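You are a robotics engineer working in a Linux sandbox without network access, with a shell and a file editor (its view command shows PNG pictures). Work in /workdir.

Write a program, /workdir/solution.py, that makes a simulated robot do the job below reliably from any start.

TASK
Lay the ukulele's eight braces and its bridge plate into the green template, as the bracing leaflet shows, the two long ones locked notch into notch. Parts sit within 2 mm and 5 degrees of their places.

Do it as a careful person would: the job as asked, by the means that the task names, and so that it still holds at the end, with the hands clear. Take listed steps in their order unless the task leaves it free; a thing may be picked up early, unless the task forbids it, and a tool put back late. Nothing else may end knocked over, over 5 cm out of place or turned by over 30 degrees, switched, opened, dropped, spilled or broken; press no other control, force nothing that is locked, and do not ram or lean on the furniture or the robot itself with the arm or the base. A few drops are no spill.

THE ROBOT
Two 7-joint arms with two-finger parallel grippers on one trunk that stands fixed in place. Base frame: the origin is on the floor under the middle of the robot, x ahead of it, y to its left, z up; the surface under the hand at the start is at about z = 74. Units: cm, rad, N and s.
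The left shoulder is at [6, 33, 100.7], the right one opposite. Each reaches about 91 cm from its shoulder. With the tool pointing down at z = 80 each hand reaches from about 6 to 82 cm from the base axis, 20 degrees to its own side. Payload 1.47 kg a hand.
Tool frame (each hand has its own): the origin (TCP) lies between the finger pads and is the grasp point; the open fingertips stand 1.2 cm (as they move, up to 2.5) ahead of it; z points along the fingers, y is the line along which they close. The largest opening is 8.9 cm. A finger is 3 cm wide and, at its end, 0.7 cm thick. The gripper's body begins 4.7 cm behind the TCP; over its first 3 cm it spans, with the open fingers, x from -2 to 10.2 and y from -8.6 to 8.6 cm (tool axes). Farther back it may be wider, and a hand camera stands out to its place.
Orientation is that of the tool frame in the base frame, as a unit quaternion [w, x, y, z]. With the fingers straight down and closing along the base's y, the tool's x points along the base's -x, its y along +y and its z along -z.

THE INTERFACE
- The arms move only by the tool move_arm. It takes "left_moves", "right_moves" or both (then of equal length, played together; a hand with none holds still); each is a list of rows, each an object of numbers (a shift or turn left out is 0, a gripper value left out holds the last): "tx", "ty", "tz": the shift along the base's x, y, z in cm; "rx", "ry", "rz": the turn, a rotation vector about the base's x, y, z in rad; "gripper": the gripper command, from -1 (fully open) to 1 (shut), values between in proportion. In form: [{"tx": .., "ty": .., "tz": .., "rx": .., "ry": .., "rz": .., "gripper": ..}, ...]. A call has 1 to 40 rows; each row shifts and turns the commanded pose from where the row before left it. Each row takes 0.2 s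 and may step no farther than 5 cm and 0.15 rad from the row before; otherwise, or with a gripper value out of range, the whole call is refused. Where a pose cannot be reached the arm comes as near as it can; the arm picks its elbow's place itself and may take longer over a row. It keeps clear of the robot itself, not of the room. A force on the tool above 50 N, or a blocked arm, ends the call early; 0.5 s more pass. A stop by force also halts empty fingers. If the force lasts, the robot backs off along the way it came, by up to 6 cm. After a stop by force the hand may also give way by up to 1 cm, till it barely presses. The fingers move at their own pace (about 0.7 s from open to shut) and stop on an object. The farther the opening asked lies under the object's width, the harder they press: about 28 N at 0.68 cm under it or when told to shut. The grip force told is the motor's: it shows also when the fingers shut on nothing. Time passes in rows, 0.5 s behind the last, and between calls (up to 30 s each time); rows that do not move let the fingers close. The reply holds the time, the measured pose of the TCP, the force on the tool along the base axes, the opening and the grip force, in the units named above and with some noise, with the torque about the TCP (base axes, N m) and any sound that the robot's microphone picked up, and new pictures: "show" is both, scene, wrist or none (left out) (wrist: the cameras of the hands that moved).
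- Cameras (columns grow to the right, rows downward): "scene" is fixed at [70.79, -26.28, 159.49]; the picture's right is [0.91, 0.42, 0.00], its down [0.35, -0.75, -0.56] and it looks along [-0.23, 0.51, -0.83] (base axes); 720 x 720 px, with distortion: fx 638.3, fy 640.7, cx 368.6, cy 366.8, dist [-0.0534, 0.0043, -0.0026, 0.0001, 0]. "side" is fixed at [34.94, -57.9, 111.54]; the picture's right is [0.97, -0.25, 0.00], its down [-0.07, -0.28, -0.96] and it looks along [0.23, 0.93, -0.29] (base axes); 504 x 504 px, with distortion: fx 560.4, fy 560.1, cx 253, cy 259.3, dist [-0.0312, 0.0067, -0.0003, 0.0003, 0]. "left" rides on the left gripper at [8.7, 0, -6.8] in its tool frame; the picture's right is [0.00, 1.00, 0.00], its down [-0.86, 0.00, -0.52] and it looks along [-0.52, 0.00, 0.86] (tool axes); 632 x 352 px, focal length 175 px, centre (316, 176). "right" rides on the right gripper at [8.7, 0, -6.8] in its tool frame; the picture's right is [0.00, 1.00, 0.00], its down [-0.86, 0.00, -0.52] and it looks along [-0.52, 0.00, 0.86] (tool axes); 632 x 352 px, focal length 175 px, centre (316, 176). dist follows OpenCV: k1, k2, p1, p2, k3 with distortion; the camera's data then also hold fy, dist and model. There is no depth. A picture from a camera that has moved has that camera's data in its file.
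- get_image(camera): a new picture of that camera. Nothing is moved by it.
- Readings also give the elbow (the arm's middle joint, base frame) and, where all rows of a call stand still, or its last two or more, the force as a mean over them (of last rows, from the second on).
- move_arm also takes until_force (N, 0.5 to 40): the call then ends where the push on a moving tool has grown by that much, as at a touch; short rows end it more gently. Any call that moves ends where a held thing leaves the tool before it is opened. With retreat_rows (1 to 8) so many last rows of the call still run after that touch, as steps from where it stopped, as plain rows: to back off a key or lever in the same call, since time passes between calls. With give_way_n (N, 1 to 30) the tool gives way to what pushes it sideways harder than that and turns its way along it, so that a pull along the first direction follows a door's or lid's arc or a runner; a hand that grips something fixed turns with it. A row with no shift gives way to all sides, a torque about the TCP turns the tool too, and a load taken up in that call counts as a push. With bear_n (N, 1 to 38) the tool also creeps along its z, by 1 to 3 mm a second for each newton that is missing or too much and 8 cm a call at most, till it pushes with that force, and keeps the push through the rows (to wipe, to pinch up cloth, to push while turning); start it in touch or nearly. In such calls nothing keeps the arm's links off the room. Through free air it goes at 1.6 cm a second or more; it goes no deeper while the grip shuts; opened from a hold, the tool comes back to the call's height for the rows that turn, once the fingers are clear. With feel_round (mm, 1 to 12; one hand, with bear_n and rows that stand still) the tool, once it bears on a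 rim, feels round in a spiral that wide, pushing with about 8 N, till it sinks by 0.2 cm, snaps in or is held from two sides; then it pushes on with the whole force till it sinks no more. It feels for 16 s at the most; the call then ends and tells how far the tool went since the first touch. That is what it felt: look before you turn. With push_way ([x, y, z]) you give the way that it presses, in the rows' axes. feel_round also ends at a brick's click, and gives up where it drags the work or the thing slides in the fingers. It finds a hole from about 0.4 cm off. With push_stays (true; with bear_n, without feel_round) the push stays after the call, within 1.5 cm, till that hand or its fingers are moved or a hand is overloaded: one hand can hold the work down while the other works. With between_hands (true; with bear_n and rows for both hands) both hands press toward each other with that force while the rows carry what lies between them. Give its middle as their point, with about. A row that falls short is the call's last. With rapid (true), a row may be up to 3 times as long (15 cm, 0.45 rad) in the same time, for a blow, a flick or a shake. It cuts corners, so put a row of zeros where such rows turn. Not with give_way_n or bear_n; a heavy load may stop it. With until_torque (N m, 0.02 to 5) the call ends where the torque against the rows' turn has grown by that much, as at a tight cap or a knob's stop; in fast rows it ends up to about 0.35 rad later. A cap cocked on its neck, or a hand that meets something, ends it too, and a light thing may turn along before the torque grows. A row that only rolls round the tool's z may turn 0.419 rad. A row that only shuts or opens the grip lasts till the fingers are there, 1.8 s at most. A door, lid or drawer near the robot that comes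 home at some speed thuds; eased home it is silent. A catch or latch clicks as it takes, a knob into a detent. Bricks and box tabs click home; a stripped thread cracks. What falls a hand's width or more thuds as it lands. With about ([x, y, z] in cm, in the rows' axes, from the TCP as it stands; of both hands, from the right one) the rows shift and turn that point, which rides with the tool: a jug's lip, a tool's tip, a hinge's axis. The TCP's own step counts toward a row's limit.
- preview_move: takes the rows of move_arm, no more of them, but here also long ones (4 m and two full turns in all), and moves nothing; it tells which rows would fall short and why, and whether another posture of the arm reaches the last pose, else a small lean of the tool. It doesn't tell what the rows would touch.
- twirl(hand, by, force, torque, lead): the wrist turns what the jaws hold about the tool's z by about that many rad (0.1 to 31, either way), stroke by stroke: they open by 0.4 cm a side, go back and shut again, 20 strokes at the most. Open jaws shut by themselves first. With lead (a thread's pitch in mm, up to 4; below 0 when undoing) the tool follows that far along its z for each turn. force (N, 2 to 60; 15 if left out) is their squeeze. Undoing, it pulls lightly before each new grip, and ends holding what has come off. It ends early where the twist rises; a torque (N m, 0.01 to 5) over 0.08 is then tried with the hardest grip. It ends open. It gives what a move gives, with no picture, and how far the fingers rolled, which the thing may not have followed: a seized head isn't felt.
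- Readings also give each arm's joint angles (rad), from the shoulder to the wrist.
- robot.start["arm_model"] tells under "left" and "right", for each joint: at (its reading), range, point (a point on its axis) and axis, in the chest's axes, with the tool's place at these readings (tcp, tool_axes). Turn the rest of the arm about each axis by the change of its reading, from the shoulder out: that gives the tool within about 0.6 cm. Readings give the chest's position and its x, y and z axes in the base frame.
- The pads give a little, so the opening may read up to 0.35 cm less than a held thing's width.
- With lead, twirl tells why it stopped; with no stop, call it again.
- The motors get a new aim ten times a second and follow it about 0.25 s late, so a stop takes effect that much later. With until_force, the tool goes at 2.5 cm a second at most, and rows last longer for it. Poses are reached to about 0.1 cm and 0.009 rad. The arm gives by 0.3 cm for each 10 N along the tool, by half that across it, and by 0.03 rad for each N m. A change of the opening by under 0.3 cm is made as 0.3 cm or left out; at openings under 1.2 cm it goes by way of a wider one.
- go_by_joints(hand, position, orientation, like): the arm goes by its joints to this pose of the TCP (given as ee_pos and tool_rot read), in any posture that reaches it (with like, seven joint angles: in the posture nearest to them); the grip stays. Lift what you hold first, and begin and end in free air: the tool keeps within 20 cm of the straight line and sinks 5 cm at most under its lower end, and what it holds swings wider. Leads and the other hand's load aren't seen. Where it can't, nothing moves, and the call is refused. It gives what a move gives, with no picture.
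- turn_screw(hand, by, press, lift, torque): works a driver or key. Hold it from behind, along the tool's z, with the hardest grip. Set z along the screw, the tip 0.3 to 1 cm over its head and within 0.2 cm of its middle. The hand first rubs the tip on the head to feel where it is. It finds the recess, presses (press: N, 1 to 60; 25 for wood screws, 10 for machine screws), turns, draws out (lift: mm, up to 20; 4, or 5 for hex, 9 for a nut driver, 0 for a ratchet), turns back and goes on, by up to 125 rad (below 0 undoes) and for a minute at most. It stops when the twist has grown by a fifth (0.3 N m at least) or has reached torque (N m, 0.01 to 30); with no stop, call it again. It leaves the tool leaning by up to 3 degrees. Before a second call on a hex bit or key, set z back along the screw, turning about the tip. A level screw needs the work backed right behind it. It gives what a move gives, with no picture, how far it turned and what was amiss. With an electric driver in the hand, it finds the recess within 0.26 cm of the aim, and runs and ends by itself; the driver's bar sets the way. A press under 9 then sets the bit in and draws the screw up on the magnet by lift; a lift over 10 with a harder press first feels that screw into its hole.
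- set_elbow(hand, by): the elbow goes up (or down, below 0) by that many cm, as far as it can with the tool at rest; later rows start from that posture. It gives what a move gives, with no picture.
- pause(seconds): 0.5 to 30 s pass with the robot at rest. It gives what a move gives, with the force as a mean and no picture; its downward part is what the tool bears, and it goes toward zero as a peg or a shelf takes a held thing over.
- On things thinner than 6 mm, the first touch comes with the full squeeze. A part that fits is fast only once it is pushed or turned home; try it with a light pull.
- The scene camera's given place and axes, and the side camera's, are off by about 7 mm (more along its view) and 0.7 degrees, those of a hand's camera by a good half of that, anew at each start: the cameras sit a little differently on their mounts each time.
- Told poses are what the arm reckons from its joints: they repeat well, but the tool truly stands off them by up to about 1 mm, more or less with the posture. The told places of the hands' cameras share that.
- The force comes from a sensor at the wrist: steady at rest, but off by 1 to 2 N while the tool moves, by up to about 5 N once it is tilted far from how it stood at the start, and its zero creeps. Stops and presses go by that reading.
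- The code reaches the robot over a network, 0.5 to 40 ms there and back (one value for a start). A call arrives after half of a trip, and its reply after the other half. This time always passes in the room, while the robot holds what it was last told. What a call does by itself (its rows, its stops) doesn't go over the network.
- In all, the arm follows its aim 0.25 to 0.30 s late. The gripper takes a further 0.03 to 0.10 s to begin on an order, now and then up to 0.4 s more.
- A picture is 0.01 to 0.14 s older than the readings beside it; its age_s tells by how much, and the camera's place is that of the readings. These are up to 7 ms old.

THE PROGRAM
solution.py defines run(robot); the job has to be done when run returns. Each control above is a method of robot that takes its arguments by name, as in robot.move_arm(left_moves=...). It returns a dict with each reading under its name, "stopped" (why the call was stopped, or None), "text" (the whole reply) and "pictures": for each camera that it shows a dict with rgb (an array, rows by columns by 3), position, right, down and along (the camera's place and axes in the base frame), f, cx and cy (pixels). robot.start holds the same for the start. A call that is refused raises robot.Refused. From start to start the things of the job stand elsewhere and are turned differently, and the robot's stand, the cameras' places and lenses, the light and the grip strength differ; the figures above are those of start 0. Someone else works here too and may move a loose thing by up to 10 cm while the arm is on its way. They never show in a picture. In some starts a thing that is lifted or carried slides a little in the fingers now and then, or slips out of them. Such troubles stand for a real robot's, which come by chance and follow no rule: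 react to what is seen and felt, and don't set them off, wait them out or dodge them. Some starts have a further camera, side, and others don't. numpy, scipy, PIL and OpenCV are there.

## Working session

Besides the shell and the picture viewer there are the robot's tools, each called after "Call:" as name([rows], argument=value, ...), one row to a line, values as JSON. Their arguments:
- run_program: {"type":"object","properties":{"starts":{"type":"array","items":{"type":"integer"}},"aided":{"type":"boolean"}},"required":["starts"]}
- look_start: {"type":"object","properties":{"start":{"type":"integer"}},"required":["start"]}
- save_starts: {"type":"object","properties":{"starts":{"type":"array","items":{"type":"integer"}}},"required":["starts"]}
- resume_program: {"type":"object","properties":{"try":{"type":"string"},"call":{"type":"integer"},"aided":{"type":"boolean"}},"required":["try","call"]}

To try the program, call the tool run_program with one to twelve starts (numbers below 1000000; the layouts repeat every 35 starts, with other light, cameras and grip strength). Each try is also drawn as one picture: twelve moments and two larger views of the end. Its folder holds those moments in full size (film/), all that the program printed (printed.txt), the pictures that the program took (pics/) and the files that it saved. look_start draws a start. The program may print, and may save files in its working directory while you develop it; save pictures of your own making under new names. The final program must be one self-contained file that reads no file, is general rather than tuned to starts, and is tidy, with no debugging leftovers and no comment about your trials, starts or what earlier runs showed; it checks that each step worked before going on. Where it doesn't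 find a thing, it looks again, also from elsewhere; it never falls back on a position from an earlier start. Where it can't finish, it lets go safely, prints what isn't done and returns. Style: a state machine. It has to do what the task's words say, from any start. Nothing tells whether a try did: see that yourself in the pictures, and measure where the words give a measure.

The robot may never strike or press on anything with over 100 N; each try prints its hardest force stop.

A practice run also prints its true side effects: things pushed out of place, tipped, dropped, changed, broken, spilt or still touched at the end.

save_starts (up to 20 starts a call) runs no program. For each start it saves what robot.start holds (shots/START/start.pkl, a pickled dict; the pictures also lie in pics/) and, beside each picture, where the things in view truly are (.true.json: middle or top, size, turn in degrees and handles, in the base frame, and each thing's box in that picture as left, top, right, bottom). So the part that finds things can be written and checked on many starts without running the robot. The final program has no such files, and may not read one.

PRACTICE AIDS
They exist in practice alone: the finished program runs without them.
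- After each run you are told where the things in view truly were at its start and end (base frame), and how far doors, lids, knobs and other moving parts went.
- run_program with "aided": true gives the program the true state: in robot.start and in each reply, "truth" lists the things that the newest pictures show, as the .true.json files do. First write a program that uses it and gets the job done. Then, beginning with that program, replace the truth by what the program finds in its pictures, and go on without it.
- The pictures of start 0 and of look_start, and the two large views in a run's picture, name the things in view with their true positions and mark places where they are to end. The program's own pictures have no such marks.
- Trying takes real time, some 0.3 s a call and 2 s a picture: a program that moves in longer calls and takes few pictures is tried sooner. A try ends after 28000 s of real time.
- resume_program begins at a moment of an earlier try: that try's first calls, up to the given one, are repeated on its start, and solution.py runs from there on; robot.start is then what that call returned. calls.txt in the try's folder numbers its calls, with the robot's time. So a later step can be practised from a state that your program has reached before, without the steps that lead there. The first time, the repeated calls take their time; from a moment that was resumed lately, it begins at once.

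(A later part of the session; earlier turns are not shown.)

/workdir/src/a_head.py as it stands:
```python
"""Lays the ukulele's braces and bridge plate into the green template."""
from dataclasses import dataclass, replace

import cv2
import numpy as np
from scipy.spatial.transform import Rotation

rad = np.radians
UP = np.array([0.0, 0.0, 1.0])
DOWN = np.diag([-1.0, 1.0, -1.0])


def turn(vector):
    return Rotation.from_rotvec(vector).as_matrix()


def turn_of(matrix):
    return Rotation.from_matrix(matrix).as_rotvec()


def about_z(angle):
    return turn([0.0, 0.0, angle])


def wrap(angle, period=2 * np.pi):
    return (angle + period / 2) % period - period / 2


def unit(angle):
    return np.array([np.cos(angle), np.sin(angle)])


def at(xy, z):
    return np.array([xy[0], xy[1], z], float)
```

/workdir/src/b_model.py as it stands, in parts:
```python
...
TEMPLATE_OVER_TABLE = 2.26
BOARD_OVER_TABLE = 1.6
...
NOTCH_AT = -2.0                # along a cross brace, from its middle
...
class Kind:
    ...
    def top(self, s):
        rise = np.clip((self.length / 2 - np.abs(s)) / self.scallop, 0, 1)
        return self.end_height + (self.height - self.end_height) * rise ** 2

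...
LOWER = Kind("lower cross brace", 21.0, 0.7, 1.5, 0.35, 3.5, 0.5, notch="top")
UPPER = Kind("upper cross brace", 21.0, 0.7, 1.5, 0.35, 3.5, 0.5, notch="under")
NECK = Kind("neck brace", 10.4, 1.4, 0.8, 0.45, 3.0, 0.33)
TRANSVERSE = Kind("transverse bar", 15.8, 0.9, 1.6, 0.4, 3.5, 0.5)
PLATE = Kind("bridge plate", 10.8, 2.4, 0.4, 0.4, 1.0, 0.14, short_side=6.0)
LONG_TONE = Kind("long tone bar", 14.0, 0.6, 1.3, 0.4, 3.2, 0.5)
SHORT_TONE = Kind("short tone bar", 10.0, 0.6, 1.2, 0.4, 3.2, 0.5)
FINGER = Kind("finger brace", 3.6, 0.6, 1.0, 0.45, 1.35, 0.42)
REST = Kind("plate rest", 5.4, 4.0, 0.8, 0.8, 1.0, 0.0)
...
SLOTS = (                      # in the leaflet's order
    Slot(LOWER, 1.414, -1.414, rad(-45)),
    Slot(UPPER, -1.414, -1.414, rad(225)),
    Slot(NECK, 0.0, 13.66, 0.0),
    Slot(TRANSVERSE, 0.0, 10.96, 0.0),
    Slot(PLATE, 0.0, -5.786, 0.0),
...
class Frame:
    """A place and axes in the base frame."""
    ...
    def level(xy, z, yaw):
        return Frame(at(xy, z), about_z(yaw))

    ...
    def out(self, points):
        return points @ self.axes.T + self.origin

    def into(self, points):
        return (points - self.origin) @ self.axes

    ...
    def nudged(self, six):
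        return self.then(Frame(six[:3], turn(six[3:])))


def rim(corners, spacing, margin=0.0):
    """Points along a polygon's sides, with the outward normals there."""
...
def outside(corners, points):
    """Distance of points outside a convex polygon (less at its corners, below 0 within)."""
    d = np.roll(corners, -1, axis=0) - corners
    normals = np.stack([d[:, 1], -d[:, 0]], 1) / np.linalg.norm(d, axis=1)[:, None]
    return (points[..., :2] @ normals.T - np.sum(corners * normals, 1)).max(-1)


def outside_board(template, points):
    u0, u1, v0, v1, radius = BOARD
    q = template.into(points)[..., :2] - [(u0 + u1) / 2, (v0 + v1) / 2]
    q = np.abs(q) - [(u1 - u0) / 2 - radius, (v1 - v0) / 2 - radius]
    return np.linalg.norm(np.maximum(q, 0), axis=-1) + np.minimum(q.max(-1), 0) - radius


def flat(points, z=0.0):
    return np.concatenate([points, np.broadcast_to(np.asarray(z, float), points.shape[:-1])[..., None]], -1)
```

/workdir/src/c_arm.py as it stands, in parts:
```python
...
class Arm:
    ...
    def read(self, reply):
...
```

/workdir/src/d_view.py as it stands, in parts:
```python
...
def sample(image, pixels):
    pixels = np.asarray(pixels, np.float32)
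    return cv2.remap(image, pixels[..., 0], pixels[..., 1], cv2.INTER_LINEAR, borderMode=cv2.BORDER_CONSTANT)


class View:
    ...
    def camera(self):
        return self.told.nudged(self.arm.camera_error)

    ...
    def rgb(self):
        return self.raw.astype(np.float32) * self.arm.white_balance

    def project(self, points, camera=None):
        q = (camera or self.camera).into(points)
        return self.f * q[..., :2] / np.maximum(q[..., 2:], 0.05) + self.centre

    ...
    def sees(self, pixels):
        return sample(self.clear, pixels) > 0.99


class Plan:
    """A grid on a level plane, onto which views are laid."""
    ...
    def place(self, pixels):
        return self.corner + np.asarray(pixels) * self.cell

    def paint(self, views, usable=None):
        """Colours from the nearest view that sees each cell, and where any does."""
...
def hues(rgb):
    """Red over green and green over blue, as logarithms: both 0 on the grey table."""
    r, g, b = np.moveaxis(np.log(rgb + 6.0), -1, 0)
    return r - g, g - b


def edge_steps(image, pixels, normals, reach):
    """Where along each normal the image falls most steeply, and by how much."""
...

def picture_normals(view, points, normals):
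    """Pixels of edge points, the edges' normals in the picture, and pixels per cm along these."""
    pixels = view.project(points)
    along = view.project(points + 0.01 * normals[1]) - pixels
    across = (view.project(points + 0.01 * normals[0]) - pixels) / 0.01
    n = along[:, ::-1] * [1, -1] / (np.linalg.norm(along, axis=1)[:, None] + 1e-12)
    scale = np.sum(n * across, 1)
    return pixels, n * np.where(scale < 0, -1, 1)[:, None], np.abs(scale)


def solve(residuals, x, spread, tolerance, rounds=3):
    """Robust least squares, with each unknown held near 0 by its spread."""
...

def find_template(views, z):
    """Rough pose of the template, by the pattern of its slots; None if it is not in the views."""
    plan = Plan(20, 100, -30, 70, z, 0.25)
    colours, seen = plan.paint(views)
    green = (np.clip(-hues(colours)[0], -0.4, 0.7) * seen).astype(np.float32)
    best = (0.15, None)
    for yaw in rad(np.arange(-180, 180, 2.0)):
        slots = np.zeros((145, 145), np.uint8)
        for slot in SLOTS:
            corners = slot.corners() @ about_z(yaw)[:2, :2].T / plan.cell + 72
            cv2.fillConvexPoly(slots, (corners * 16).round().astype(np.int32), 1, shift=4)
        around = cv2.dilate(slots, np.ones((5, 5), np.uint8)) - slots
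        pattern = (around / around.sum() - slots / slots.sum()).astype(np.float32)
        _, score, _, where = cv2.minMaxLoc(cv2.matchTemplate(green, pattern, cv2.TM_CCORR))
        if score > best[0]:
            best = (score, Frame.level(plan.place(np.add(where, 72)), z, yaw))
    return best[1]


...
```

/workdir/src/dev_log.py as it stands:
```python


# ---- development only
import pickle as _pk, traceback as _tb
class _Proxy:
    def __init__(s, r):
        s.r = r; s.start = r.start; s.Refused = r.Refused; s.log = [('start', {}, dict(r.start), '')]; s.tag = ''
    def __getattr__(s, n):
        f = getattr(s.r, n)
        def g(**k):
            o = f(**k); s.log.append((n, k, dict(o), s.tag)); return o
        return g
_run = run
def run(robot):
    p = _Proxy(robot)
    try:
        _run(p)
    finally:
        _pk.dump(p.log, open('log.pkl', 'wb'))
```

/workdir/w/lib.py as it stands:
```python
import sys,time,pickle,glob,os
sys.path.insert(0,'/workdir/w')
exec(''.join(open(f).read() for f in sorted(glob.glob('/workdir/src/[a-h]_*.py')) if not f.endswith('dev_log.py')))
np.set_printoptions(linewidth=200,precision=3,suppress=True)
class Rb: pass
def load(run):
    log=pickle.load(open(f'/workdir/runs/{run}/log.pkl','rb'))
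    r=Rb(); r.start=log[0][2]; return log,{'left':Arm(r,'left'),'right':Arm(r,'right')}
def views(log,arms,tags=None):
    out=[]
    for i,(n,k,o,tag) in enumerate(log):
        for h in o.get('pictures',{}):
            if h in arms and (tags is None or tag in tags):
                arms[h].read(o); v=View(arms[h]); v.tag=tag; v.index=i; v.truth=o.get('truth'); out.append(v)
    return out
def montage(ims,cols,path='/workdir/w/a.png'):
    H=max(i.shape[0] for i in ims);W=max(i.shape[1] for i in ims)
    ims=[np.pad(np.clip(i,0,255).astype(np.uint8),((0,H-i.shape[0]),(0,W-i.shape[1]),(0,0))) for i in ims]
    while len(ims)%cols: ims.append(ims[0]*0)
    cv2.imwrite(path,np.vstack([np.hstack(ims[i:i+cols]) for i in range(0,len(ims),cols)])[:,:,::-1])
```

View /workdir/w/a.png

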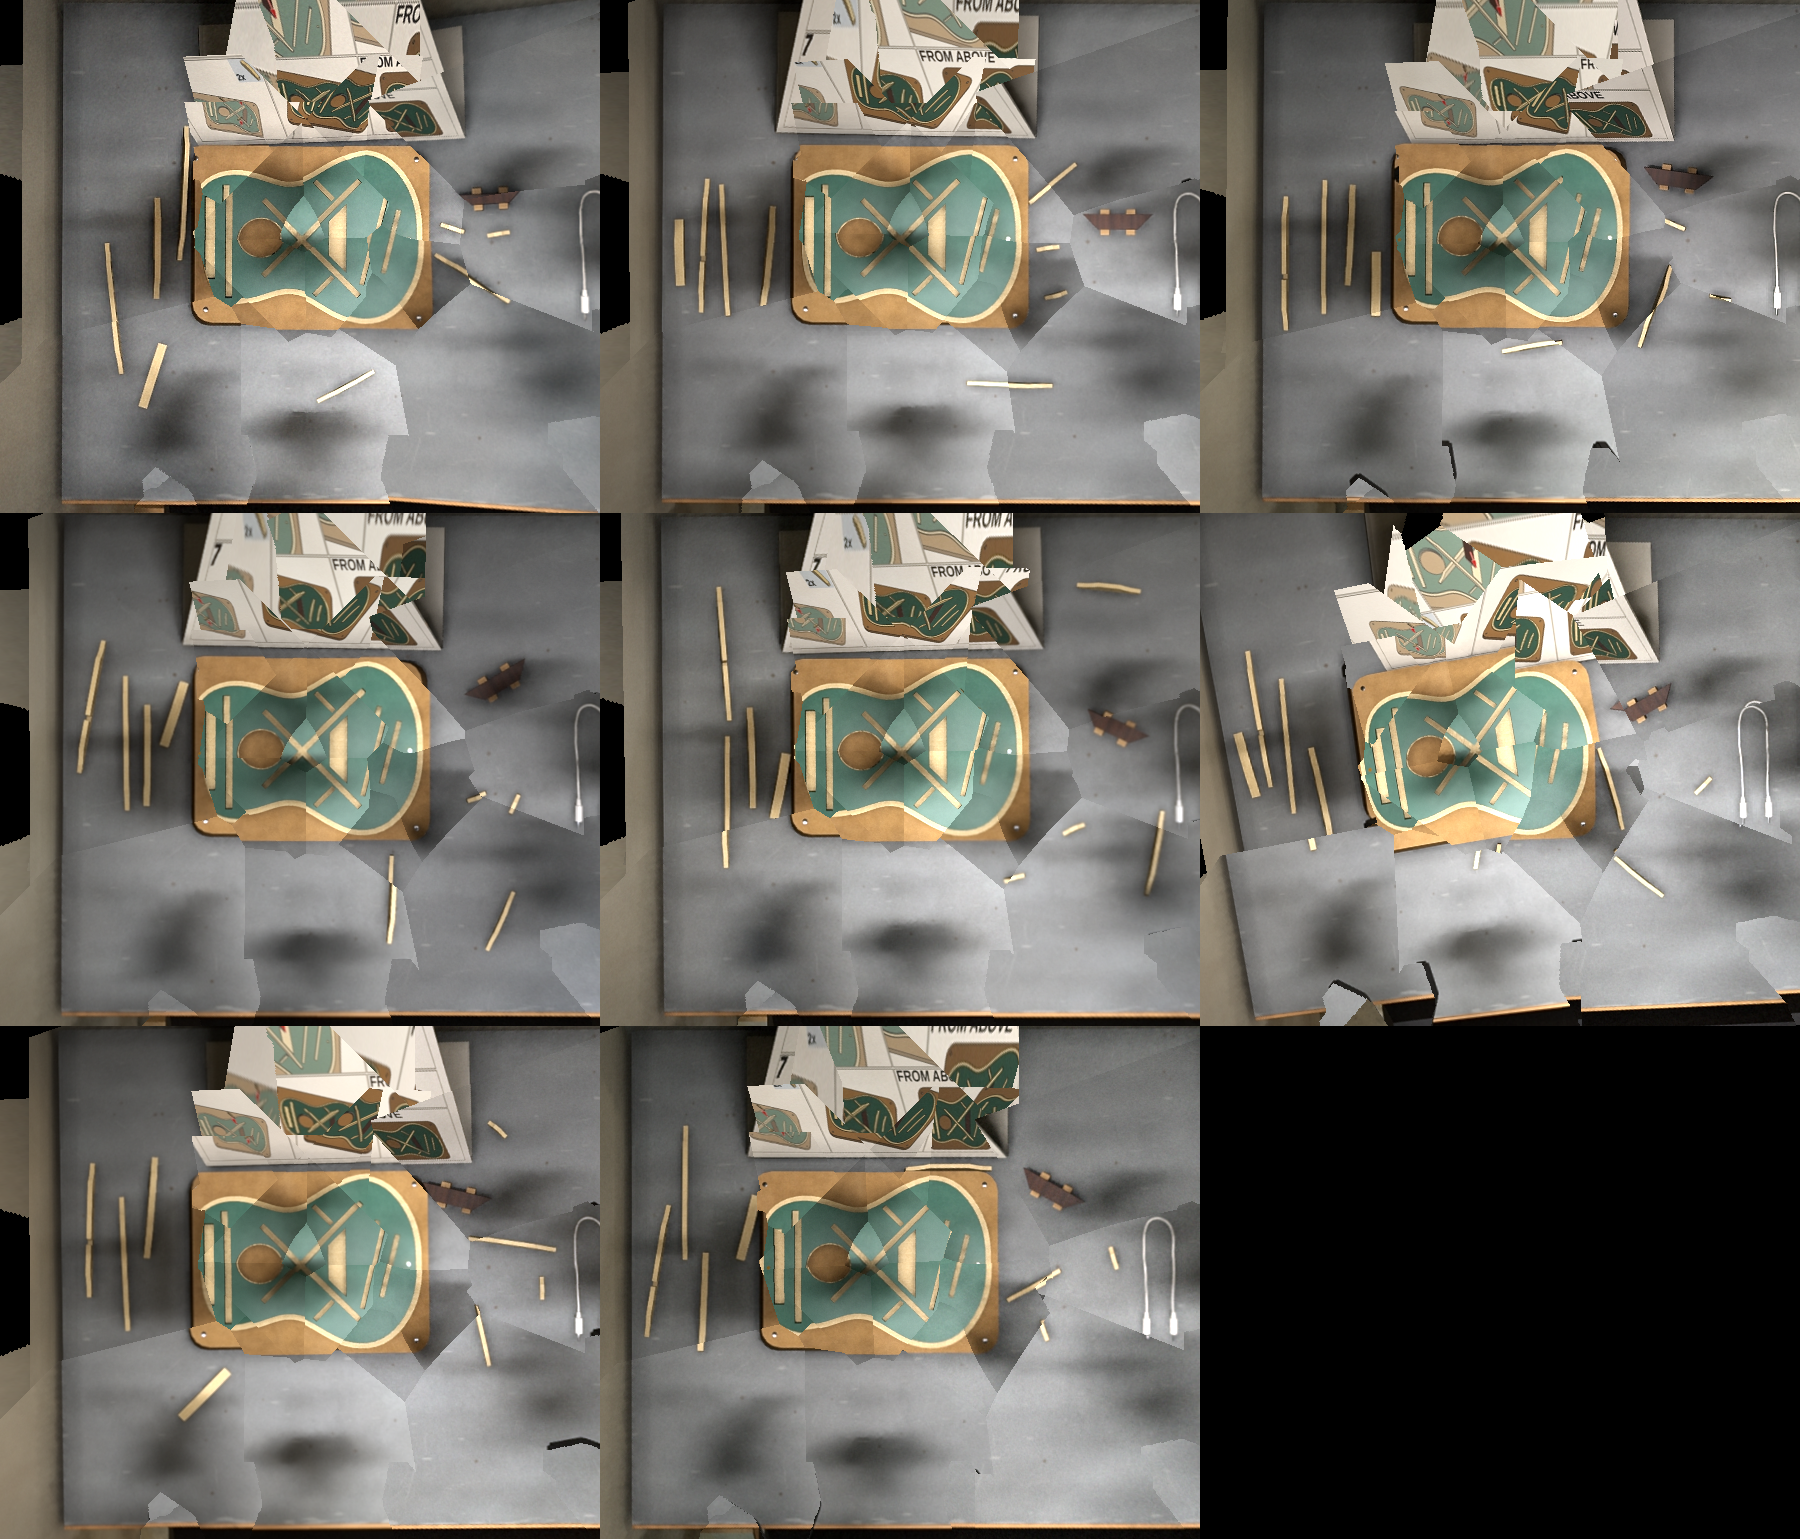

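```bash
cd /workdir; python3 - <<'E'
s=open('src/d_view.py').read()
i=s.index("def find_template")
s=s[:i]+'''def find_template(view, z, yaws=rad(np.arange(-180, 180, 2.0))):
    """Rough pose of the template, by the pattern of its slots; None if it is not in the view."""
    plan = Plan(20, 100, -30, 70, z, 0.25)
    colours, seen = plan.paint([view])
    green = (np.clip(-hues(colours)[0], -0.4, 0.7) * seen).astype(np.float32)
    best = (0.15, None)
    for yaw in yaws:
        slots = np.zeros((145, 145), np.uint8)
        for slot in SLOTS:
            corners = slot.corners() @ about_z(yaw)[:2, :2].T / plan.cell + 72
            cv2.fillConvexPoly(slots, (corners * 16).round().astype(np.int32), 1, shift=4)
        around = cv2.dilate(slots, np.ones((5, 5), np.uint8)) - slots
        pattern = (around / around.sum() - slots / slots.sum()).astype(np.float32)
        _, score, _, where = cv2.minMaxLoc(cv2.matchTemplate(green, pattern, cv2.TM_CCORR))
        if score > best[0]:
            best = (score, Frame.level(plan.place(np.add(where, 72)), z, yaw))
    return best[1]


def slot_edges(view, template, slots, reach):
    """The edges of the slots' pale floors in a view: template points, pixels found, normals."""
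    points, normals, spans = [], [], []
    for slot in slots:
        corners = slot.corners()
        p, n = rim(corners, 0.2, 0.15)
        alone = np.all([outside(other.corners(), p) > 0.45 for other in SLOTS if other is not slot], 0)
        points.append(p[alone])
        normals.append(n[alone])
        spans.append(np.ptp(corners @ n[alone].T, axis=0))
    p, n, span = flat(np.vstack(points)), flat(np.vstack(normals)), np.concatenate(spans)
    way = p - template.into(view.camera.origin)
    slope = np.sum(way * n, 1) / -way[:, 2]
    p[slope > 0, 2] = -0.33                      # on a far side the floor ends at the wall's foot
    pixels, m, scale = picture_normals(view, template.out(p), n @ template.axes.T, np.cross(UP, n) @ template.axes.T)
    offset, step = edge_steps(view.rgb[..., 0], pixels, m, reach)
    found = view.sees(pixels[None])[0] & (step > 8) & ((span - 0.33 * np.abs(slope)) * scale > 2.5)
    found &= np.linalg.norm(way[:, :2], axis=1) < -1.6 * way[:, 2]
    return p[found], (pixels + offset[:, None] * m)[found], m[found]


def fit_template(view, template, slots, spread, reaches):
    """The template as it appears in one view, and the edge points that agree with it."""
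    x = np.zeros(7)
    for reach in reaches:
        p, q, m = slot_edges(view, template.nudged(x[:6]), slots, reach)

        def residuals(x):
            return np.sum((view.project(template.nudged(x[:6]).out(p)) - q) * m, 1) + x[6]

        x = solve(residuals, x, np.r_[spread, 0.3], reach / 4)
    good = np.abs(residuals(x)) < 0.7
    return template.nudged(x[:6]), (p[good], q[good], m[good])


def calibrate(views, template, spread):
    """Fits one camera's mounting and the template's pose to the views; None if they disagree."""
    arm, edges = views[0].arm, []
    for view in views:
        rough = find_template(view, template.origin[2], template.yaw + rad(np.arange(-4, 4.1)))
        if rough is not None:
            found = fit_template(view, rough, SLOTS, [0.3, 0.3, 0.5, 0.02, 0.02, 0.02], (3, 3, 2, 2, 1.5))[1]
            if len(found[0]) > 150:
                edges.append((view, *found))
    if 2 * len(edges) < len(views):
        return None

    def residuals(x):
        frame = template.nudged(x[6:12])
        return np.concatenate([np.sum((view.project(frame.out(p), view.told.nudged(x[:6])) - q) * m, 1)
                               for view, p, q, m in edges]) + x[12]

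    x = np.zeros(13)
    for tolerance in (5.0, 1.0):
        x = solve(residuals, x, np.r_[[0.5] * 3, [0.012] * 3, spread, 0.3], tolerance)
    if np.median(np.abs(residuals(x))) > 0.7:
        return None
    arm.camera_error = x[:6]
    return template.nudged(x[6:12])


'''
s=s.replace('''def picture_normals(view, points, normals):''','''def picture_normals(view, points, normals, tangents):''').replace("0.01 * normals[1]","0.01 * tangents").replace("0.01 * normals[0]","0.01 * normals")
open('src/d_view.py','w').write(s)
E
cat > src/e_parts.py <<'E'
# ---------------------------------------------------------------- finding the parts

@lru_cache(None)
def edges_of(kind):
    """Points on a part's edges: places, tangents, and the normals of the two faces that meet there."""
    if kind.short_side or kind is REST:
        shape, depths, axes = kind.corners(), (0.0, kind.height), np.eye(3)
    else:
        s = kind.length / 2 - kind.scallop * np.linspace(0, 1, 4)
        s = np.r_[s, -s[::-1]]
        shape = np.vstack([[[s[-1], 0], [s[0], 0]], np.stack([s, kind.top(s)], 1)])
        depths, axes = (-kind.width / 2, kind.width / 2), np.eye(3)[[0, 2, 1]]
    p, n = rim(shape, 0.22, 0.1)
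    pieces = [(flat(p, depth), np.cross(UP, flat(n)), flat(n), np.tile(UP * side, (len(p), 1)))
              for depth, side in zip(depths, (-1, 1))]
    sides = flat(np.roll(shape, -1, axis=0) - shape)
    normals = np.cross(sides, UP) / np.linalg.norm(sides, axis=1)[:, None]
    for share in np.linspace(0.25, 0.75, 6):
        pieces.append((flat(shape, depths[0] + share * (depths[1] - depths[0])), np.tile(UP, (len(shape), 1)),
                       normals, np.roll(normals, 1, axis=0)))
    return tuple(np.vstack(column) @ axes for column in zip(*pieces))


@dataclass
class Part:
    """A thing as seen. Its frame has the origin in the middle of the underside and x along it."""
    kind: Kind
    frame: Frame
    score: float = 0.0

    @property
    def middle(self):
        return self.frame.out(UP * self.kind.height / 2)

    @property
    def upright(self):
        return self.frame.axes[2, 2] > 0.9

    def points(self):
        return self.frame.out(edges_of(self.kind)[0])

    def footprint(self):
        return cv2.boxPoints(cv2.minAreaRect(self.points()[:, :2].astype(np.float32))).astype(float)

    def half_turned(self):
        return replace(self, frame=self.frame.nudged(np.array([0, 0, 0, 0, 0, np.pi])))


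def woodiness(view, kind):
    """High on the part, 0 on the table and below 0 on the template, in light and in shade."""
    r, g, b = np.moveaxis(view.rgb, -1, 0)
    other = g if kind is PLATE else b
    return (r - other) / (r + other + 25)


def silhouette(view, part):
    """A part's outline in a view: its own points, their pixels and the outward normals there."""
    p, tangents, n1, n2 = edges_of(part.kind)
    way = part.frame.into(view.camera.origin) - p
    way /= np.linalg.norm(way, axis=1)[:, None]
    a, b = np.sum(way * n1, 1), np.sum(way * n2, 1)
    keep = (a * b < 0) & (np.abs(np.sum(way * tangents, 1)) < 0.93) & (np.sum(n1 * n2, 1) < 0.5)
    turned = part.frame.axes.T
    pixels, m, _ = picture_normals(view, part.frame.out(p[keep]), (n1 + n2)[keep] @ turned, tangents[keep] @ turned)
    return p[keep], pixels, m


def fit_part(views, part, spread, reaches, usable=None):
    """Moves a part's model onto its outline in the views. spread is in the part's own axes."""
    images = [woodiness(view, part.kind) for view in views]
    x = np.zeros(7)
    for reach in reaches:
        guess, edges = replace(part, frame=part.frame.nudged(x[:6])), []
        for view, image in zip(views, images):
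            p, pixels, m = silhouette(view, guess)
            offset, step = edge_steps(image, pixels, m, reach)
            seen = view.sees(pixels[None])[0]
            if usable:
                seen &= usable(view, pixels + 2.0 * m)
            found = pixels + offset[:, None] * m
            inner, outer = (sample(image, (found + d * m)[None])[0] for d in (-1.3, 1.8))
            plain = (step > 0.025) & (inner > 0.07) & (outer < 0.5 * inner)
            edges.append((view, p[seen], found[seen], m[seen], plain[seen]))
        plain = np.concatenate([edge[4] for edge in edges])

        def residuals(x):
            frame = part.frame.nudged(x[:6])
            return plain * (x[6] + np.concatenate([np.sum((view.project(frame.out(p)) - q) * m, 1)
                                                   for view, p, q, m, _ in edges]))

        x = solve(residuals, x, np.r_[spread, 0.05], max(reach / 4, 0.4))
    agrees = plain & (np.abs(residuals(x)) < 1.0)
    along = np.concatenate([edge[1][:, 0] for edge in edges]) / (part.kind.length / 2)
    ends = [agrees[where].mean() for where in (along > 0.995, along < -0.995) if where.any()]
    score = agrees.mean() * (0.6 + 0.4 * np.mean(ends or [0])) if len(agrees) > 10 else 0.0
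    return Part(part.kind, part.frame.nudged(x[:6]), float(score))


ON_A_LEVEL = np.array([0.5, 0.5, 1e-4, 1e-5, 1e-5, 0.1])


def blobs(view, room):
    """Wood-coloured patches on the table: (reddish, middle, yaw, length, width) of each."""
    x, y, _ = view.camera.origin
    plan = Plan(x - 30, x + 30, y - 30, y + 30, room.table + 0.6, 0.125)
    colours, seen = plan.paint([view], room.shows_table)
    red, yellow = hues(cv2.GaussianBlur(colours, (0, 0), 1.0))
    plate = seen & (red > 0.17) & (yellow < 0.6 * red)
    plate = cv2.morphologyEx(plate.astype(np.uint8), cv2.MORPH_OPEN, np.ones((5, 5), np.uint8))
    wood = seen & (yellow > 0.15) & (red + yellow > 0.25) & (yellow < 0.8)
    wood &= cv2.dilate(plate, np.ones((19, 19), np.uint8)) == 0
    for reddish, mask in ((True, plate), (False, wood.astype(np.uint8))):
        for contour in cv2.findContours(mask, cv2.RETR_EXTERNAL, cv2.CHAIN_APPROX_NONE)[0]:
            middle, size, angle = cv2.minAreaRect(contour)
            yaw = rad(angle) + (np.pi / 2 if size[1] > size[0] else 0)
            if cv2.contourArea(contour) * plan.cell ** 2 > 1.0:
                yield reddish, plan.place(middle), yaw, max(size) * plan.cell, min(size) * plan.cell


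def notch_side(views, part, notch):
    """Evidence for a notch at the part's -x (above 0) or at its +x (below 0), and its weight."""
    evidence = []
    for view in views:
        eye = part.frame.into(view.camera.origin)
        if notch == "top":
            image, line = np.log(view.rgb[..., 0] + 6), np.array([0.0, 0.0, part.kind.height])
        else:
            image, line = woodiness(view, part.kind), np.array([0.0, np.sign(eye[1]) * part.kind.width / 2, 0.42])
            if abs(eye[1]) < 0.45 * eye[2]:
                continue
        along = np.arange(-1.2, 1.21, 0.1)
        pixels = view.project(part.frame.out(line + np.add.outer([NOTCH_AT, -NOTCH_AT], along)[..., None] * [1, 0, 0]))
        if view.sees(pixels).all():
            values = sample(image, pixels)
            beside = np.minimum(values[:, along < -0.65].mean(1), values[:, along > 0.65].mean(1))
            dips = beside - np.sort(values[:, np.abs(along) < 0.45])[:, :4].mean(1)
            evidence.append(dips[0] - dips[1])
    return max(evidence, key=abs, default=0.0)


def find_parts(views, room, kinds):
    """The parts that stand on the table, as far as the views show them."""
    found = []
    for view in views:
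        for reddish, middle, yaw, length, width in blobs(view, room):
            for kind in kinds:
                if reddish != (kind is PLATE) or not -1.0 - 1.2 * reddish < length - kind.length < 1.3:
                    continue
                for z, way in product((0.0, REST.height) if reddish else (0.0,), (0, np.pi) if reddish else (0,)):
                    guess = Part(kind, Frame.level(middle, room.table + z, yaw + way))
                    part = fit_part([view], guess, ON_A_LEVEL, (5, 3, 2), room.shows_table_at)
                    distance = np.linalg.norm(part.middle[:2] - view.camera.origin[:2])
                    found.append((part.score - 0.012 * distance, part))
    parts = []
    for _, part in sorted(found, key=lambda entry: -entry[0]):
        if part.score > 0.5 and all(outside(other.footprint(), part.middle) > 0.6 for other in parts):
            parts.append(part)
    return parts


E
sed -i 's/^from dataclasses import dataclass, replace/from dataclasses import dataclass, replace\nfrom functools import lru_cache\nfrom itertools import product/' src/a_head.py
cat > src/f_room.py <<'E'
# ---------------------------------------------------------------- the room

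class Room:
    """The fixed things round the job: template, board, table, wall and leaflet."""

    def __init__(self, template):
        self.template = template
        self.wall = np.inf         # y of the wall on the left

    @property
    def table(self):
        return self.template.origin[2] - TEMPLATE_OVER_TABLE

    def shows_table(self, view, points):
        """Whether the lines of sight through these points end on the table."""
        eye = view.camera.origin
        way = (points - eye) / (eye[2] - points[..., 2:])
        foot, board_top = (eye + way * (eye[2] - self.table - h) for h in (0.0, BOARD_OVER_TABLE))
        clear = np.minimum(outside_board(self.template, foot), outside_board(self.template, board_top)) > 0.15
        return clear & (foot[..., 1] < self.wall)

    def shows_table_at(self, view, pixels):
        return self.shows_table(view, view.camera.out(flat((pixels - view.centre) / view.f, 1.0)))


E
cat > w/t3.py <<'E'
exec(open('/workdir/w/lib.py').read())
def setup(s):
    log,A=load(f'009_start{s}'); L,R=A['left'],A['right']
    V=views(log,A)
    for a in (L,R):
        v=[v for v in V if v.arm is a and v.tag in('sL','sR')]
        pl=Plan(28,46,-10,50,74,.5); c,seen=pl.paint(v); m=np.median(c[seen],0); a.white_balance=(m.mean()/m).astype(np.float32)
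    T=find_template(V[0] if V[0].arm is L else V[1],76.26)
    T=calibrate([v for v in V if v.tag=='c'],T,[1,1,.001,1e-5,1e-5,.05])
    T2=calibrate([v for v in V if v.tag=='cR'],T,[.001,.001,.001,1e-5,1e-5,.0001])
    return views(log,A),T,A
if __name__=='__main__':
  for s in [0,3,4,5,6,11,18,30]:
    V,T,A=setup(s); room=Room(T)
    print(s,T.origin,round(T.yaw,4),A['left'].camera_error,A['right'].camera_error)
    tr={(t['name'],tuple(t['centre'])):t for v in V for t in v.truth if 'centre' in t and any(w in t['name'] for w in('brace','bar','bridge'))}
    t0=time.time(); U=[v for v in V if v.tag]
    P=find_parts(U,room,(LOWER,NECK,TRANSVERSE,PLATE,LONG_TONE,SHORT_TONE,FINGER)); o=''
    for p in P:
        t=min(tr.values(),key=lambda t:np.linalg.norm(p.middle-t['centre'])); e=p.frame.axes.T@(p.middle-t['centre'])
        o+=f" | {p.kind.name[:5]}{'' if p.kind.name[:5]==t['name'][:5] else '/'+t['name'][:5]} {p.score:.2f} {e[0]:.2f} {e[1]:.2f} {np.degrees(wrap(p.frame.yaw-rad(t['yaw']),np.pi/2)):.0f}"
        if p.kind is LOWER: o+=f" N{notch_side(U,p,'top'):.2f},{notch_side(U,p,'under'):.2f}"
    print('  ',len(P),round(time.time()-t0,1),o)
E
python3 w/t3.py
```

```text
0 [61.903 25.648 76.26 ] -0.0045 [-0.156 -0.044 -0.363  0.006  0.001  0.002] [ 0.053 -0.217 -1.156 -0.001  0.007  0.006]
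   13 1.5  | finge 1.00 -0.12 -0.00 -0 | finge 1.00 -0.21 0.14 -0 | trans 0.84 0.03 0.14 -0 | short 1.00 0.32 0.25 -0 | neck  1.00 0.31 0.10 -1 | lower 0.83 0.02 0.08 -1 N0.93,-0.05 | long  0.86 -0.13 0.11 0 | lower/upper 0.64 0.21 0.34 -0 N-0.10,-0.22 | finge/upper 0.76 6.10 -21.69 -43 | bridg 0.70 -0.57 -0.28 0 | long /neck  0.62 -14.21 20.19 17 | finge/bridg 0.66 -12.44 -16.88 -16 | short/upper 0.62 -5.66 -12.43 -10
3 [62.016 25.722 76.26 ] -0.0044 [ 0.113 -0.3    0.573  0.004  0.006 -0.005] [-0.052  0.257 -0.35  -0.001  0.     0.019]
   11 1.3  | finge 1.00 0.01 0.20 0 | finge 1.00 -0.01 -0.13 -0 | lower 0.75 -0.27 -0.03 -1 N-0.94,-0.01 | trans 0.75 0.12 0.15 -1 | neck  0.75 -0.02 0.07 0 | long  0.80 0.14 0.21 -0 | bridg 0.86 -0.26 -0.52 -0 | finge/bridg 0.74 -24.52 10.78 -2 | finge/short 0.64 0.53 -21.57 17 | lower/upper 0.51 0.10 0.15 -0 N0.02,0.13 | neck /trans 0.51 1.02 -24.23 -11
4 [62.064 25.629 76.26 ] -0.0061 [-0.115  0.612 -0.42  -0.001  0.     0.011] [ 0.147  0.263  0.131  0.012 -0.01   0.005]
   11 1.5  | long  1.00 -0.11 -0.01 -0 | finge 0.98 -0.01 -0.07 -0 | short 0.97 0.10 -0.01 -0 | finge 0.90 0.13 0.06 -1 | finge/bridg 0.97 1.30 -26.09 -25 | lower 0.75 -0.31 -0.04 -0 N-0.87,0.01 | lower/upper 0.67 -0.06 0.04 -1 N-0.06,-0.13 | neck  0.82 -0.02 -0.04 -1 | bridg 0.82 -0.32 -0.53 -0 | trans 0.57 -0.01 0.14 -1 | finge/trans 0.82 6.01 -30.50 -41
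5 [62.045 25.54  76.26 ] -0.0047 [ 0.006  0.286 -0.074 -0.007  0.002 -0.002] [ 0.108  0.246  1.174  0.004 -0.002  0.007]
   9 1.2  | finge 1.00 -0.12 0.00 -0 | finge 1.00 -0.17 0.18 1 | long  0.70 -0.13 0.26 0 | short 0.68 0.01 0.19 -1 | lower 0.52 -0.16 0.03 -0 N-0.92,0.00 | bridg 0.51 -0.16 -0.27 -0 | finge/neck  0.64 -1.52 -16.21 -6 | trans 0.58 0.24 0.07 -0 | lower/upper 0.62 -0.23 -0.02 -0 N-0.01,-0.04
6 [62.036 25.616 76.26 ] 0.0072 [ 0.053  0.031 -0.268  0.     0.002 -0.009] [-0.125  0.221 -0.508  0.001  0.008 -0.   ]
   11 1.3  | long  0.99 -0.20 0.22 0 | trans/upper 0.98 -2.77 0.18 1 | finge 0.83 -0.13 0.10 -0 | short 0.76 0.05 -0.22 -0 | neck /trans 0.83 -2.75 0.12 1 | finge 0.71 -0.23 0.13 1 | bridg 0.71 -0.06 -0.17 0 | finge/long  0.79 -19.60 -5.11 18 | finge/lower 0.79 -2.70 -19.70 43 | finge/lower 0.60 -5.65 10.65 -41 | short/lower 0.69 -12.54 -6.89 -17
11 [61.956 30.779 76.26 ] 0.0044 [-0.424  0.442 -0.256  0.003 -0.007  0.001] [-0.099 -0.283  0.153 -0.005  0.007  0.   ]
   15 1.4  | finge 1.00 0.27 0.29 -0 | finge 0.93 0.24 -0.27 1 | lower 0.81 -0.16 0.20 0 N0.78,-0.01 | neck  0.75 -0.02 0.15 1 | finge 0.93 -2.41 17.42 -42 | trans 0.70 0.16 -0.07 0 | finge 0.91 -21.71 6.62 44 | bridg 0.89 0.12 -0.07 0 | lower/upper 0.68 0.03 -0.12 0 N0.00,-0.09 | long /upper 0.57 -17.46 -13.68 4 | short 0.56 0.14 0.28 0 | finge/lower 0.64 -5.55 -33.62 -45 | long /finge 0.52 12.10 24.73 19 | finge 0.56 -21.38 2.64 44 | finge/bridg 0.51 -4.90 -20.60 30
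18 [62.044 25.749 76.26 ] 0.0135 [ 0.136  0.069  0.704  0.001  0.    -0.007] [-0.426 -0.079 -0.236 -0.    -0.008 -0.007]
   11 1.4  | neck  0.94 0.30 0.06 1 | finge 0.93 0.41 -0.20 2 | short 0.79 0.06 0.06 0 | long  0.85 0.01 -0.46 1 | lower 0.69 -0.01 -0.27 0 N-0.39,-0.00 | finge 0.80 0.12 0.26 -3 | bridg 0.70 0.50 -0.32 1 | finge 0.70 -20.44 5.53 1 | lower/upper 0.70 -0.27 0.11 1 N0.01,0.09 | long /bridg 0.52 7.46 -5.11 14 | trans 0.58 0.30 -0.17 0
30 [62.019 30.661 76.26 ] 0.0011 [-0.366 -0.107  0.233 -0.002 -0.003  0.008] [ 0.076 -0.081 -0.104 -0.004  0.002  0.01 ]
   11 1.2  | finge 1.00 -0.08 -0.25 0 | finge 1.00 0.28 -0.16 2 | trans/neck  1.00 7.82 2.47 14 | short 0.79 -0.09 0.08 0 | lower 0.64 -0.04 0.02 0 N-0.90,0.01 | trans 0.87 0.04 0.00 1 | finge 0.86 -20.95 7.22 -22 | bridg 0.70 0.01 -0.91 -0 | lower/upper 0.50 0.08 0.04 -1 N0.03,-0.15 | finge 0.61 -20.83 12.46 -19 | short/long  0.53 -3.69 -3.69 1
```

```bash
cd /workdir; cat > w/t4.py <<'E'
__name__='x'; exec(open('/workdir/w/t3.py').read())
ims=[]
for s,name,kind in [(5,'lower',LOWER),(5,'neck',NECK),(5,'bridg',PLATE),(3,'upper',UPPER),(0,'bridg',PLATE),(30,'long',LONG_TONE)]:
    V,T,A=setup(s); room=Room(T); U=[v for v in V if v.tag]
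    t=[t for v in V for t in v.truth if t['name'].startswith(name)][0]
    P=Part(kind,Frame.level(t['centre'][:2],74+.8*(kind is PLATE),rad(t['yaw']+90*(kind is PLATE))))
    v=min([v for v in U if v.sees(v.project(P.points())[None]).mean()>.95],key=lambda v:np.linalg.norm(v.camera.origin[:2]-P.middle[:2]))
    Q=max([fit_part([v],p,ON_A_LEVEL,(5,3,2)) for p in (P,P.half_turned())],key=lambda p:p.score); print(Q.score)
    p,px,m=silhouette(v,Q); c=px.mean(0).astype(int); S=6
    def crop(im):
        im=cv2.getRectSubPix(im.astype(np.float32),(150,50),tuple(map(float,c))) ; im=cv2.resize(im,None,fx=S,fy=S,interpolation=cv2.INTER_NEAREST)
        if im.ndim==2: im=np.dstack([im]*3)
        im=np.ascontiguousarray(np.clip(im,0,255).astype(np.uint8))
        for q in px[::2]: cv2.circle(im,tuple(((q-c+[75,25])*S).astype(int)),1,(255,0,0),-1)
        return im
    ims+=[crop(v.rgb*1.3),crop(woodiness(v,kind)*600+60)]
montage(ims,2)
E
python3 w/t4.py
```

```text
0.6517073170731708
0.4578616352201258
0.2943396226415094
0.49560975609756097
0.2625
0.16223776223776223
```

View /workdir/w/a.png

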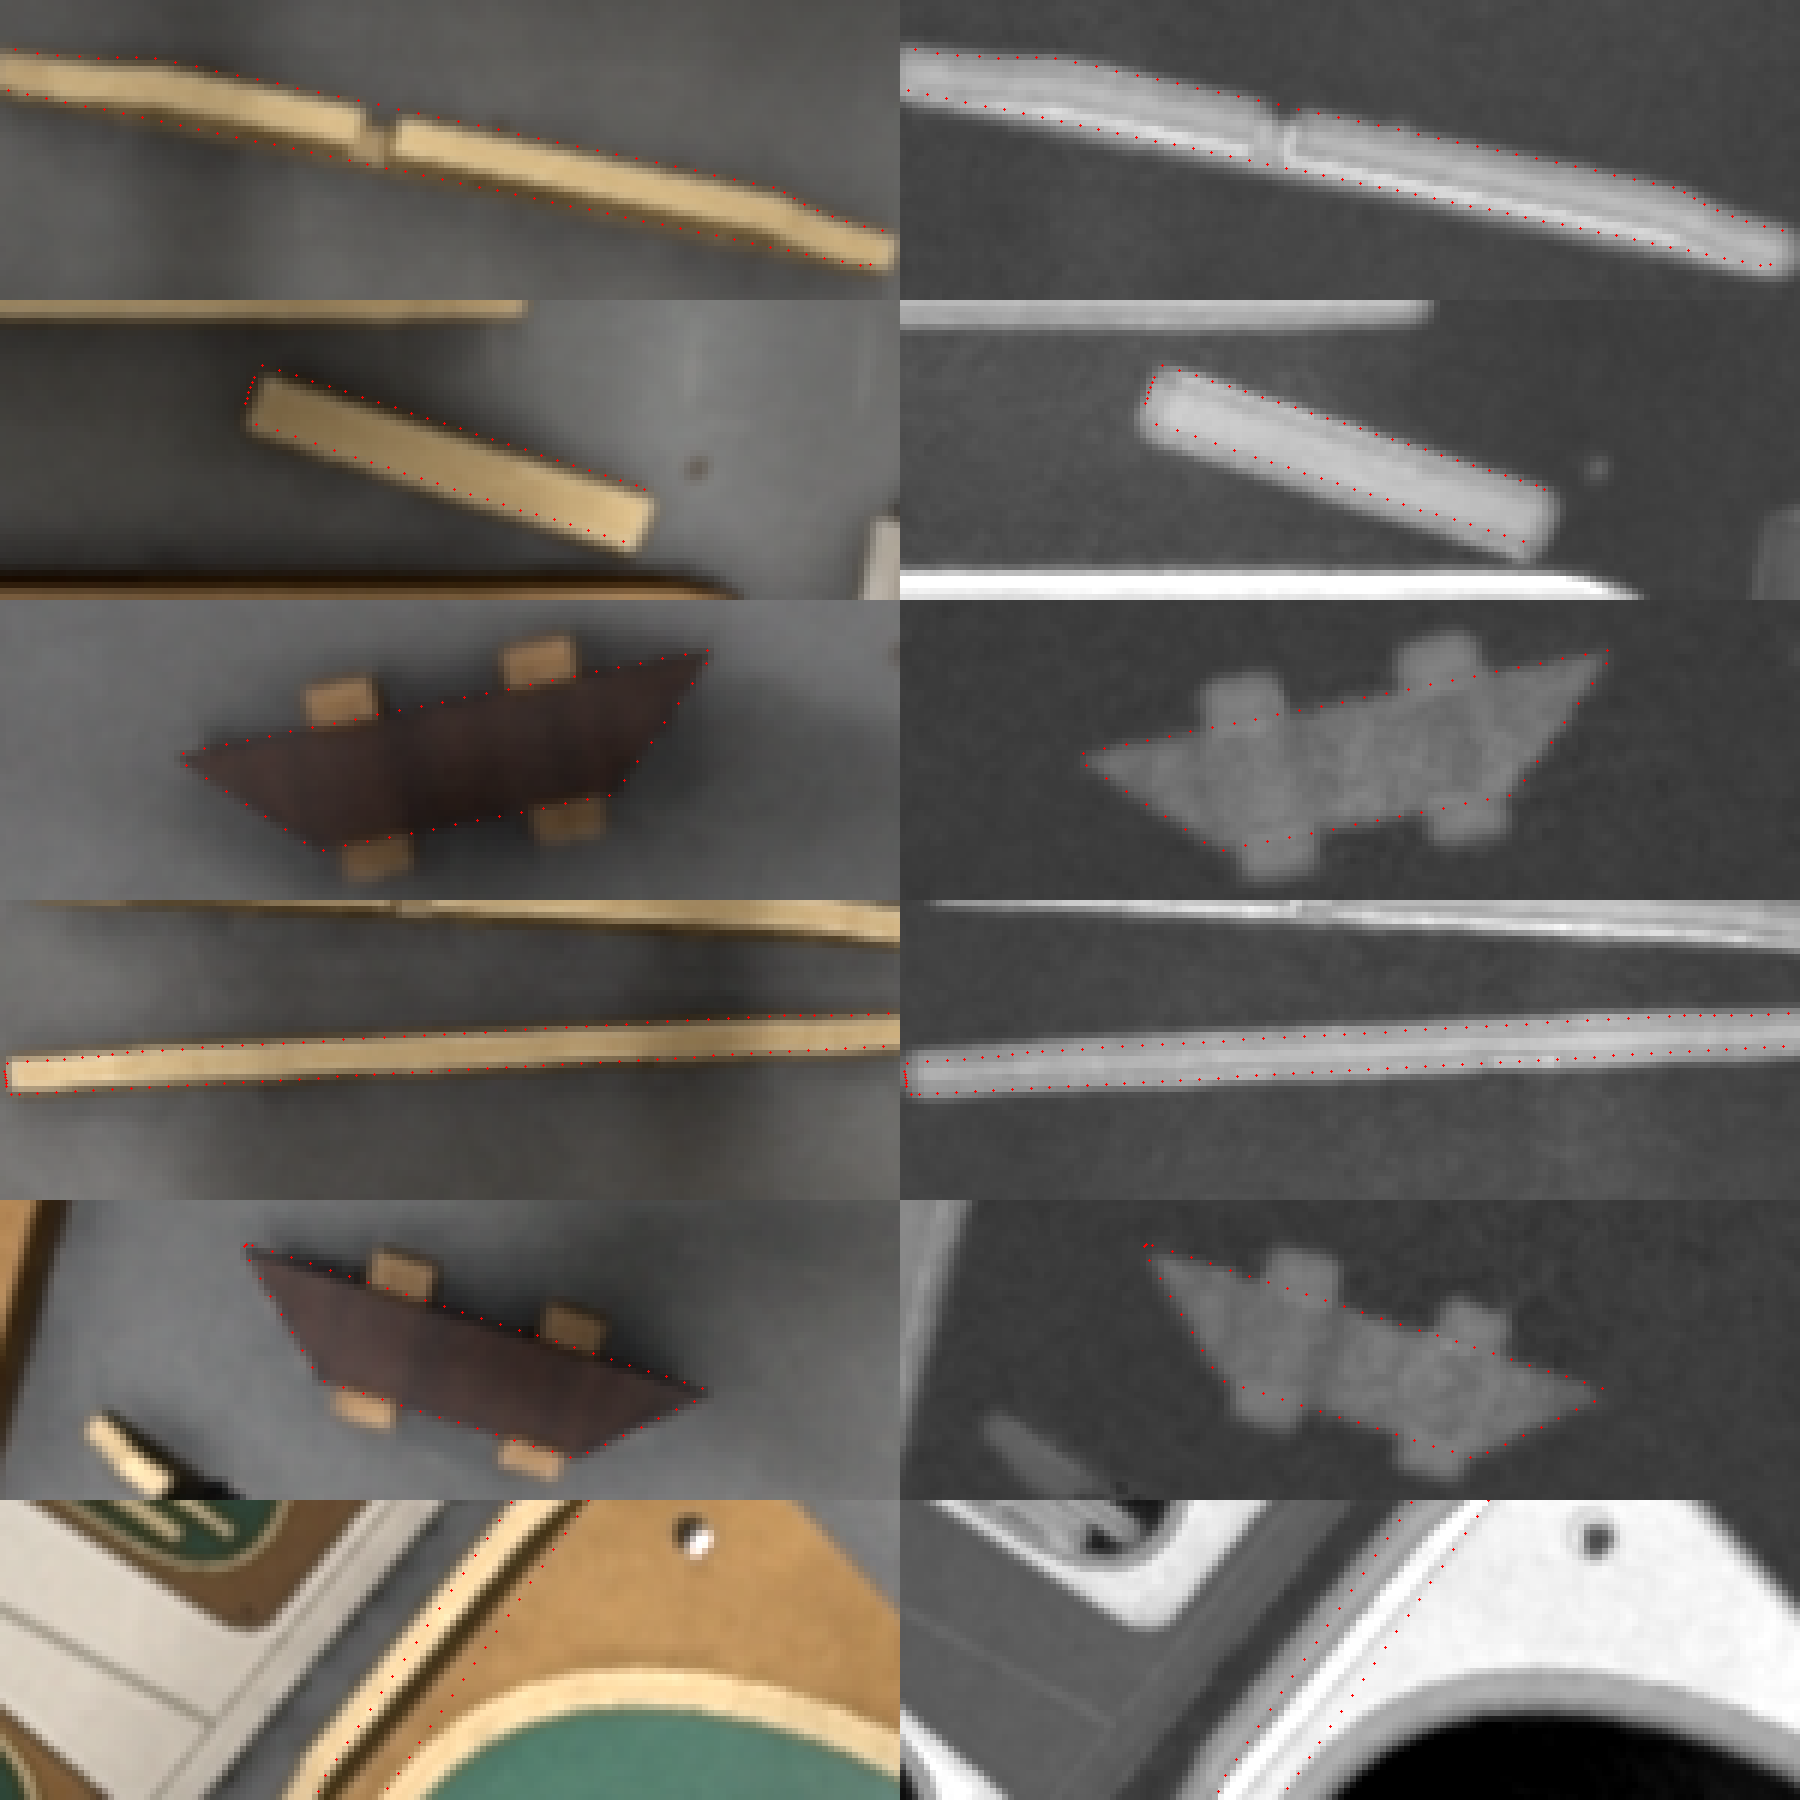

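```bash
cd /workdir; cat > w/t5.py <<'E'
__name__='x'; exec(open('/workdir/w/t3.py').read())
ims=[]
for s in [0,3,4,5,6,11,18,30]:
    V,T,A=setup(s)
    t=[t for v in V for t in v.truth if 'leaflet' in t['name']]
    print(s,{k:x for k,x in t[0].items() if k not in('name','box')} if t else None)
    v=[v for v in V if v.tag=='sL'][0]
    pl=Plan(35,85,T.origin[1]+33,T.origin[1]+43,74,.25); c,seen=pl.paint([v]); m=np.median(c,1); a,b=hues(m)
    print('  ',' '.join(f'{x:.0f}' for x in m[14:30,1]),'|',' '.join(f'{x*100:.0f}' for x in (a+b)[14:30]))
    ims.append([v for v in V if v.tag=='c'][2].raw)
montage(ims[:4]+[[v for v in V if v.tag=='c'][0].raw,[v for v in V if v.tag=='c'][1].raw],2)
E
python3 w/t5.py
```

```text
0 {'centre': [86.8, 21.2, 87.3], 'size': [42.0, 19.3, 26.5], 'yaw': -88.0, 'tilt': 0, 'foot_top_z': [74.0, 100.5]}
   77 75 74 73 72 72 72 71 34 37 43 50 59 68 71 74 | 2 2 2 1 1 0 1 4 14 16 18 18 19 20 21 21
3 {'centre': [87.7, 24.8, 87.3], 'size': [42.0, 19.3, 26.5], 'yaw': -91.0, 'tilt': 0, 'foot_top_z': [74.0, 100.5]}
   72 71 69 68 67 67 68 42 35 37 43 49 57 64 67 69 | 3 3 3 3 3 3 2 12 20 20 21 21 22 22 23 25
4 {'centre': [86.5, 19.0, 87.3], 'size': [42.0, 19.3, 26.5], 'yaw': -89.0, 'tilt': 0, 'foot_top_z': [74.0, 100.5]}
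   64 63 63 62 61 58 56 42 31 33 35 45 57 64 71 73 | 3 4 3 3 3 3 3 8 19 20 22 22 23 25 25 25
5 {'centre': [87.7, 24.0, 87.3], 'size': [42.0, 19.3, 26.5], 'yaw': -91.0, 'tilt': 0, 'foot_top_z': [74.0, 100.5]}
   70 69 67 66 65 64 65 52 32 35 42 52 62 73 78 81 | 4 3 4 4 3 3 3 6 22 22 21 21 21 19 20 19
6 {'centre': [87.4, 24.0, 87.3], 'size': [42.0, 19.3, 26.5], 'yaw': -89.0, 'tilt': 0, 'foot_top_z': [74.0, 100.5]}
   79 78 77 77 76 74 71 51 38 42 48 54 61 70 76 80 | 4 4 4 5 4 4 4 10 21 21 20 21 21 20 21 21
11 {'centre': [85.6, 21.5, 87.3], 'size': [42.0, 19.3, 26.5], 'yaw': -90.0, 'tilt': 0, 'foot_top_z': [74.0, 100.5]}
   83 80 80 80 78 75 74 54 38 41 45 53 63 72 81 84 | 3 4 3 4 4 4 4 7 19 19 22 23 25 25 25 27
18 {'centre': [87.4, 19.4, 87.3], 'size': [42.0, 19.3, 26.5], 'yaw': -89.0, 'tilt': 0, 'foot_top_z': [74.0, 100.5]}
   64 63 62 61 60 60 56 42 36 32 36 42 51 57 63 66 | 5 4 4 4 5 4 5 8 19 22 23 24 27 27 28 28
30 {'centre': [88.4, 29.5, 87.3], 'size': [42.0, 19.3, 26.5], 'yaw': -90.0, 'tilt': 0, 'foot_top_z': [74.0, 100.5]}
   63 62 61 60 60 61 61 33 31 34 40 47 57 61 64 65 | 3 3 3 3 4 3 3 12 20 21 20 22 22 24 25 26
```

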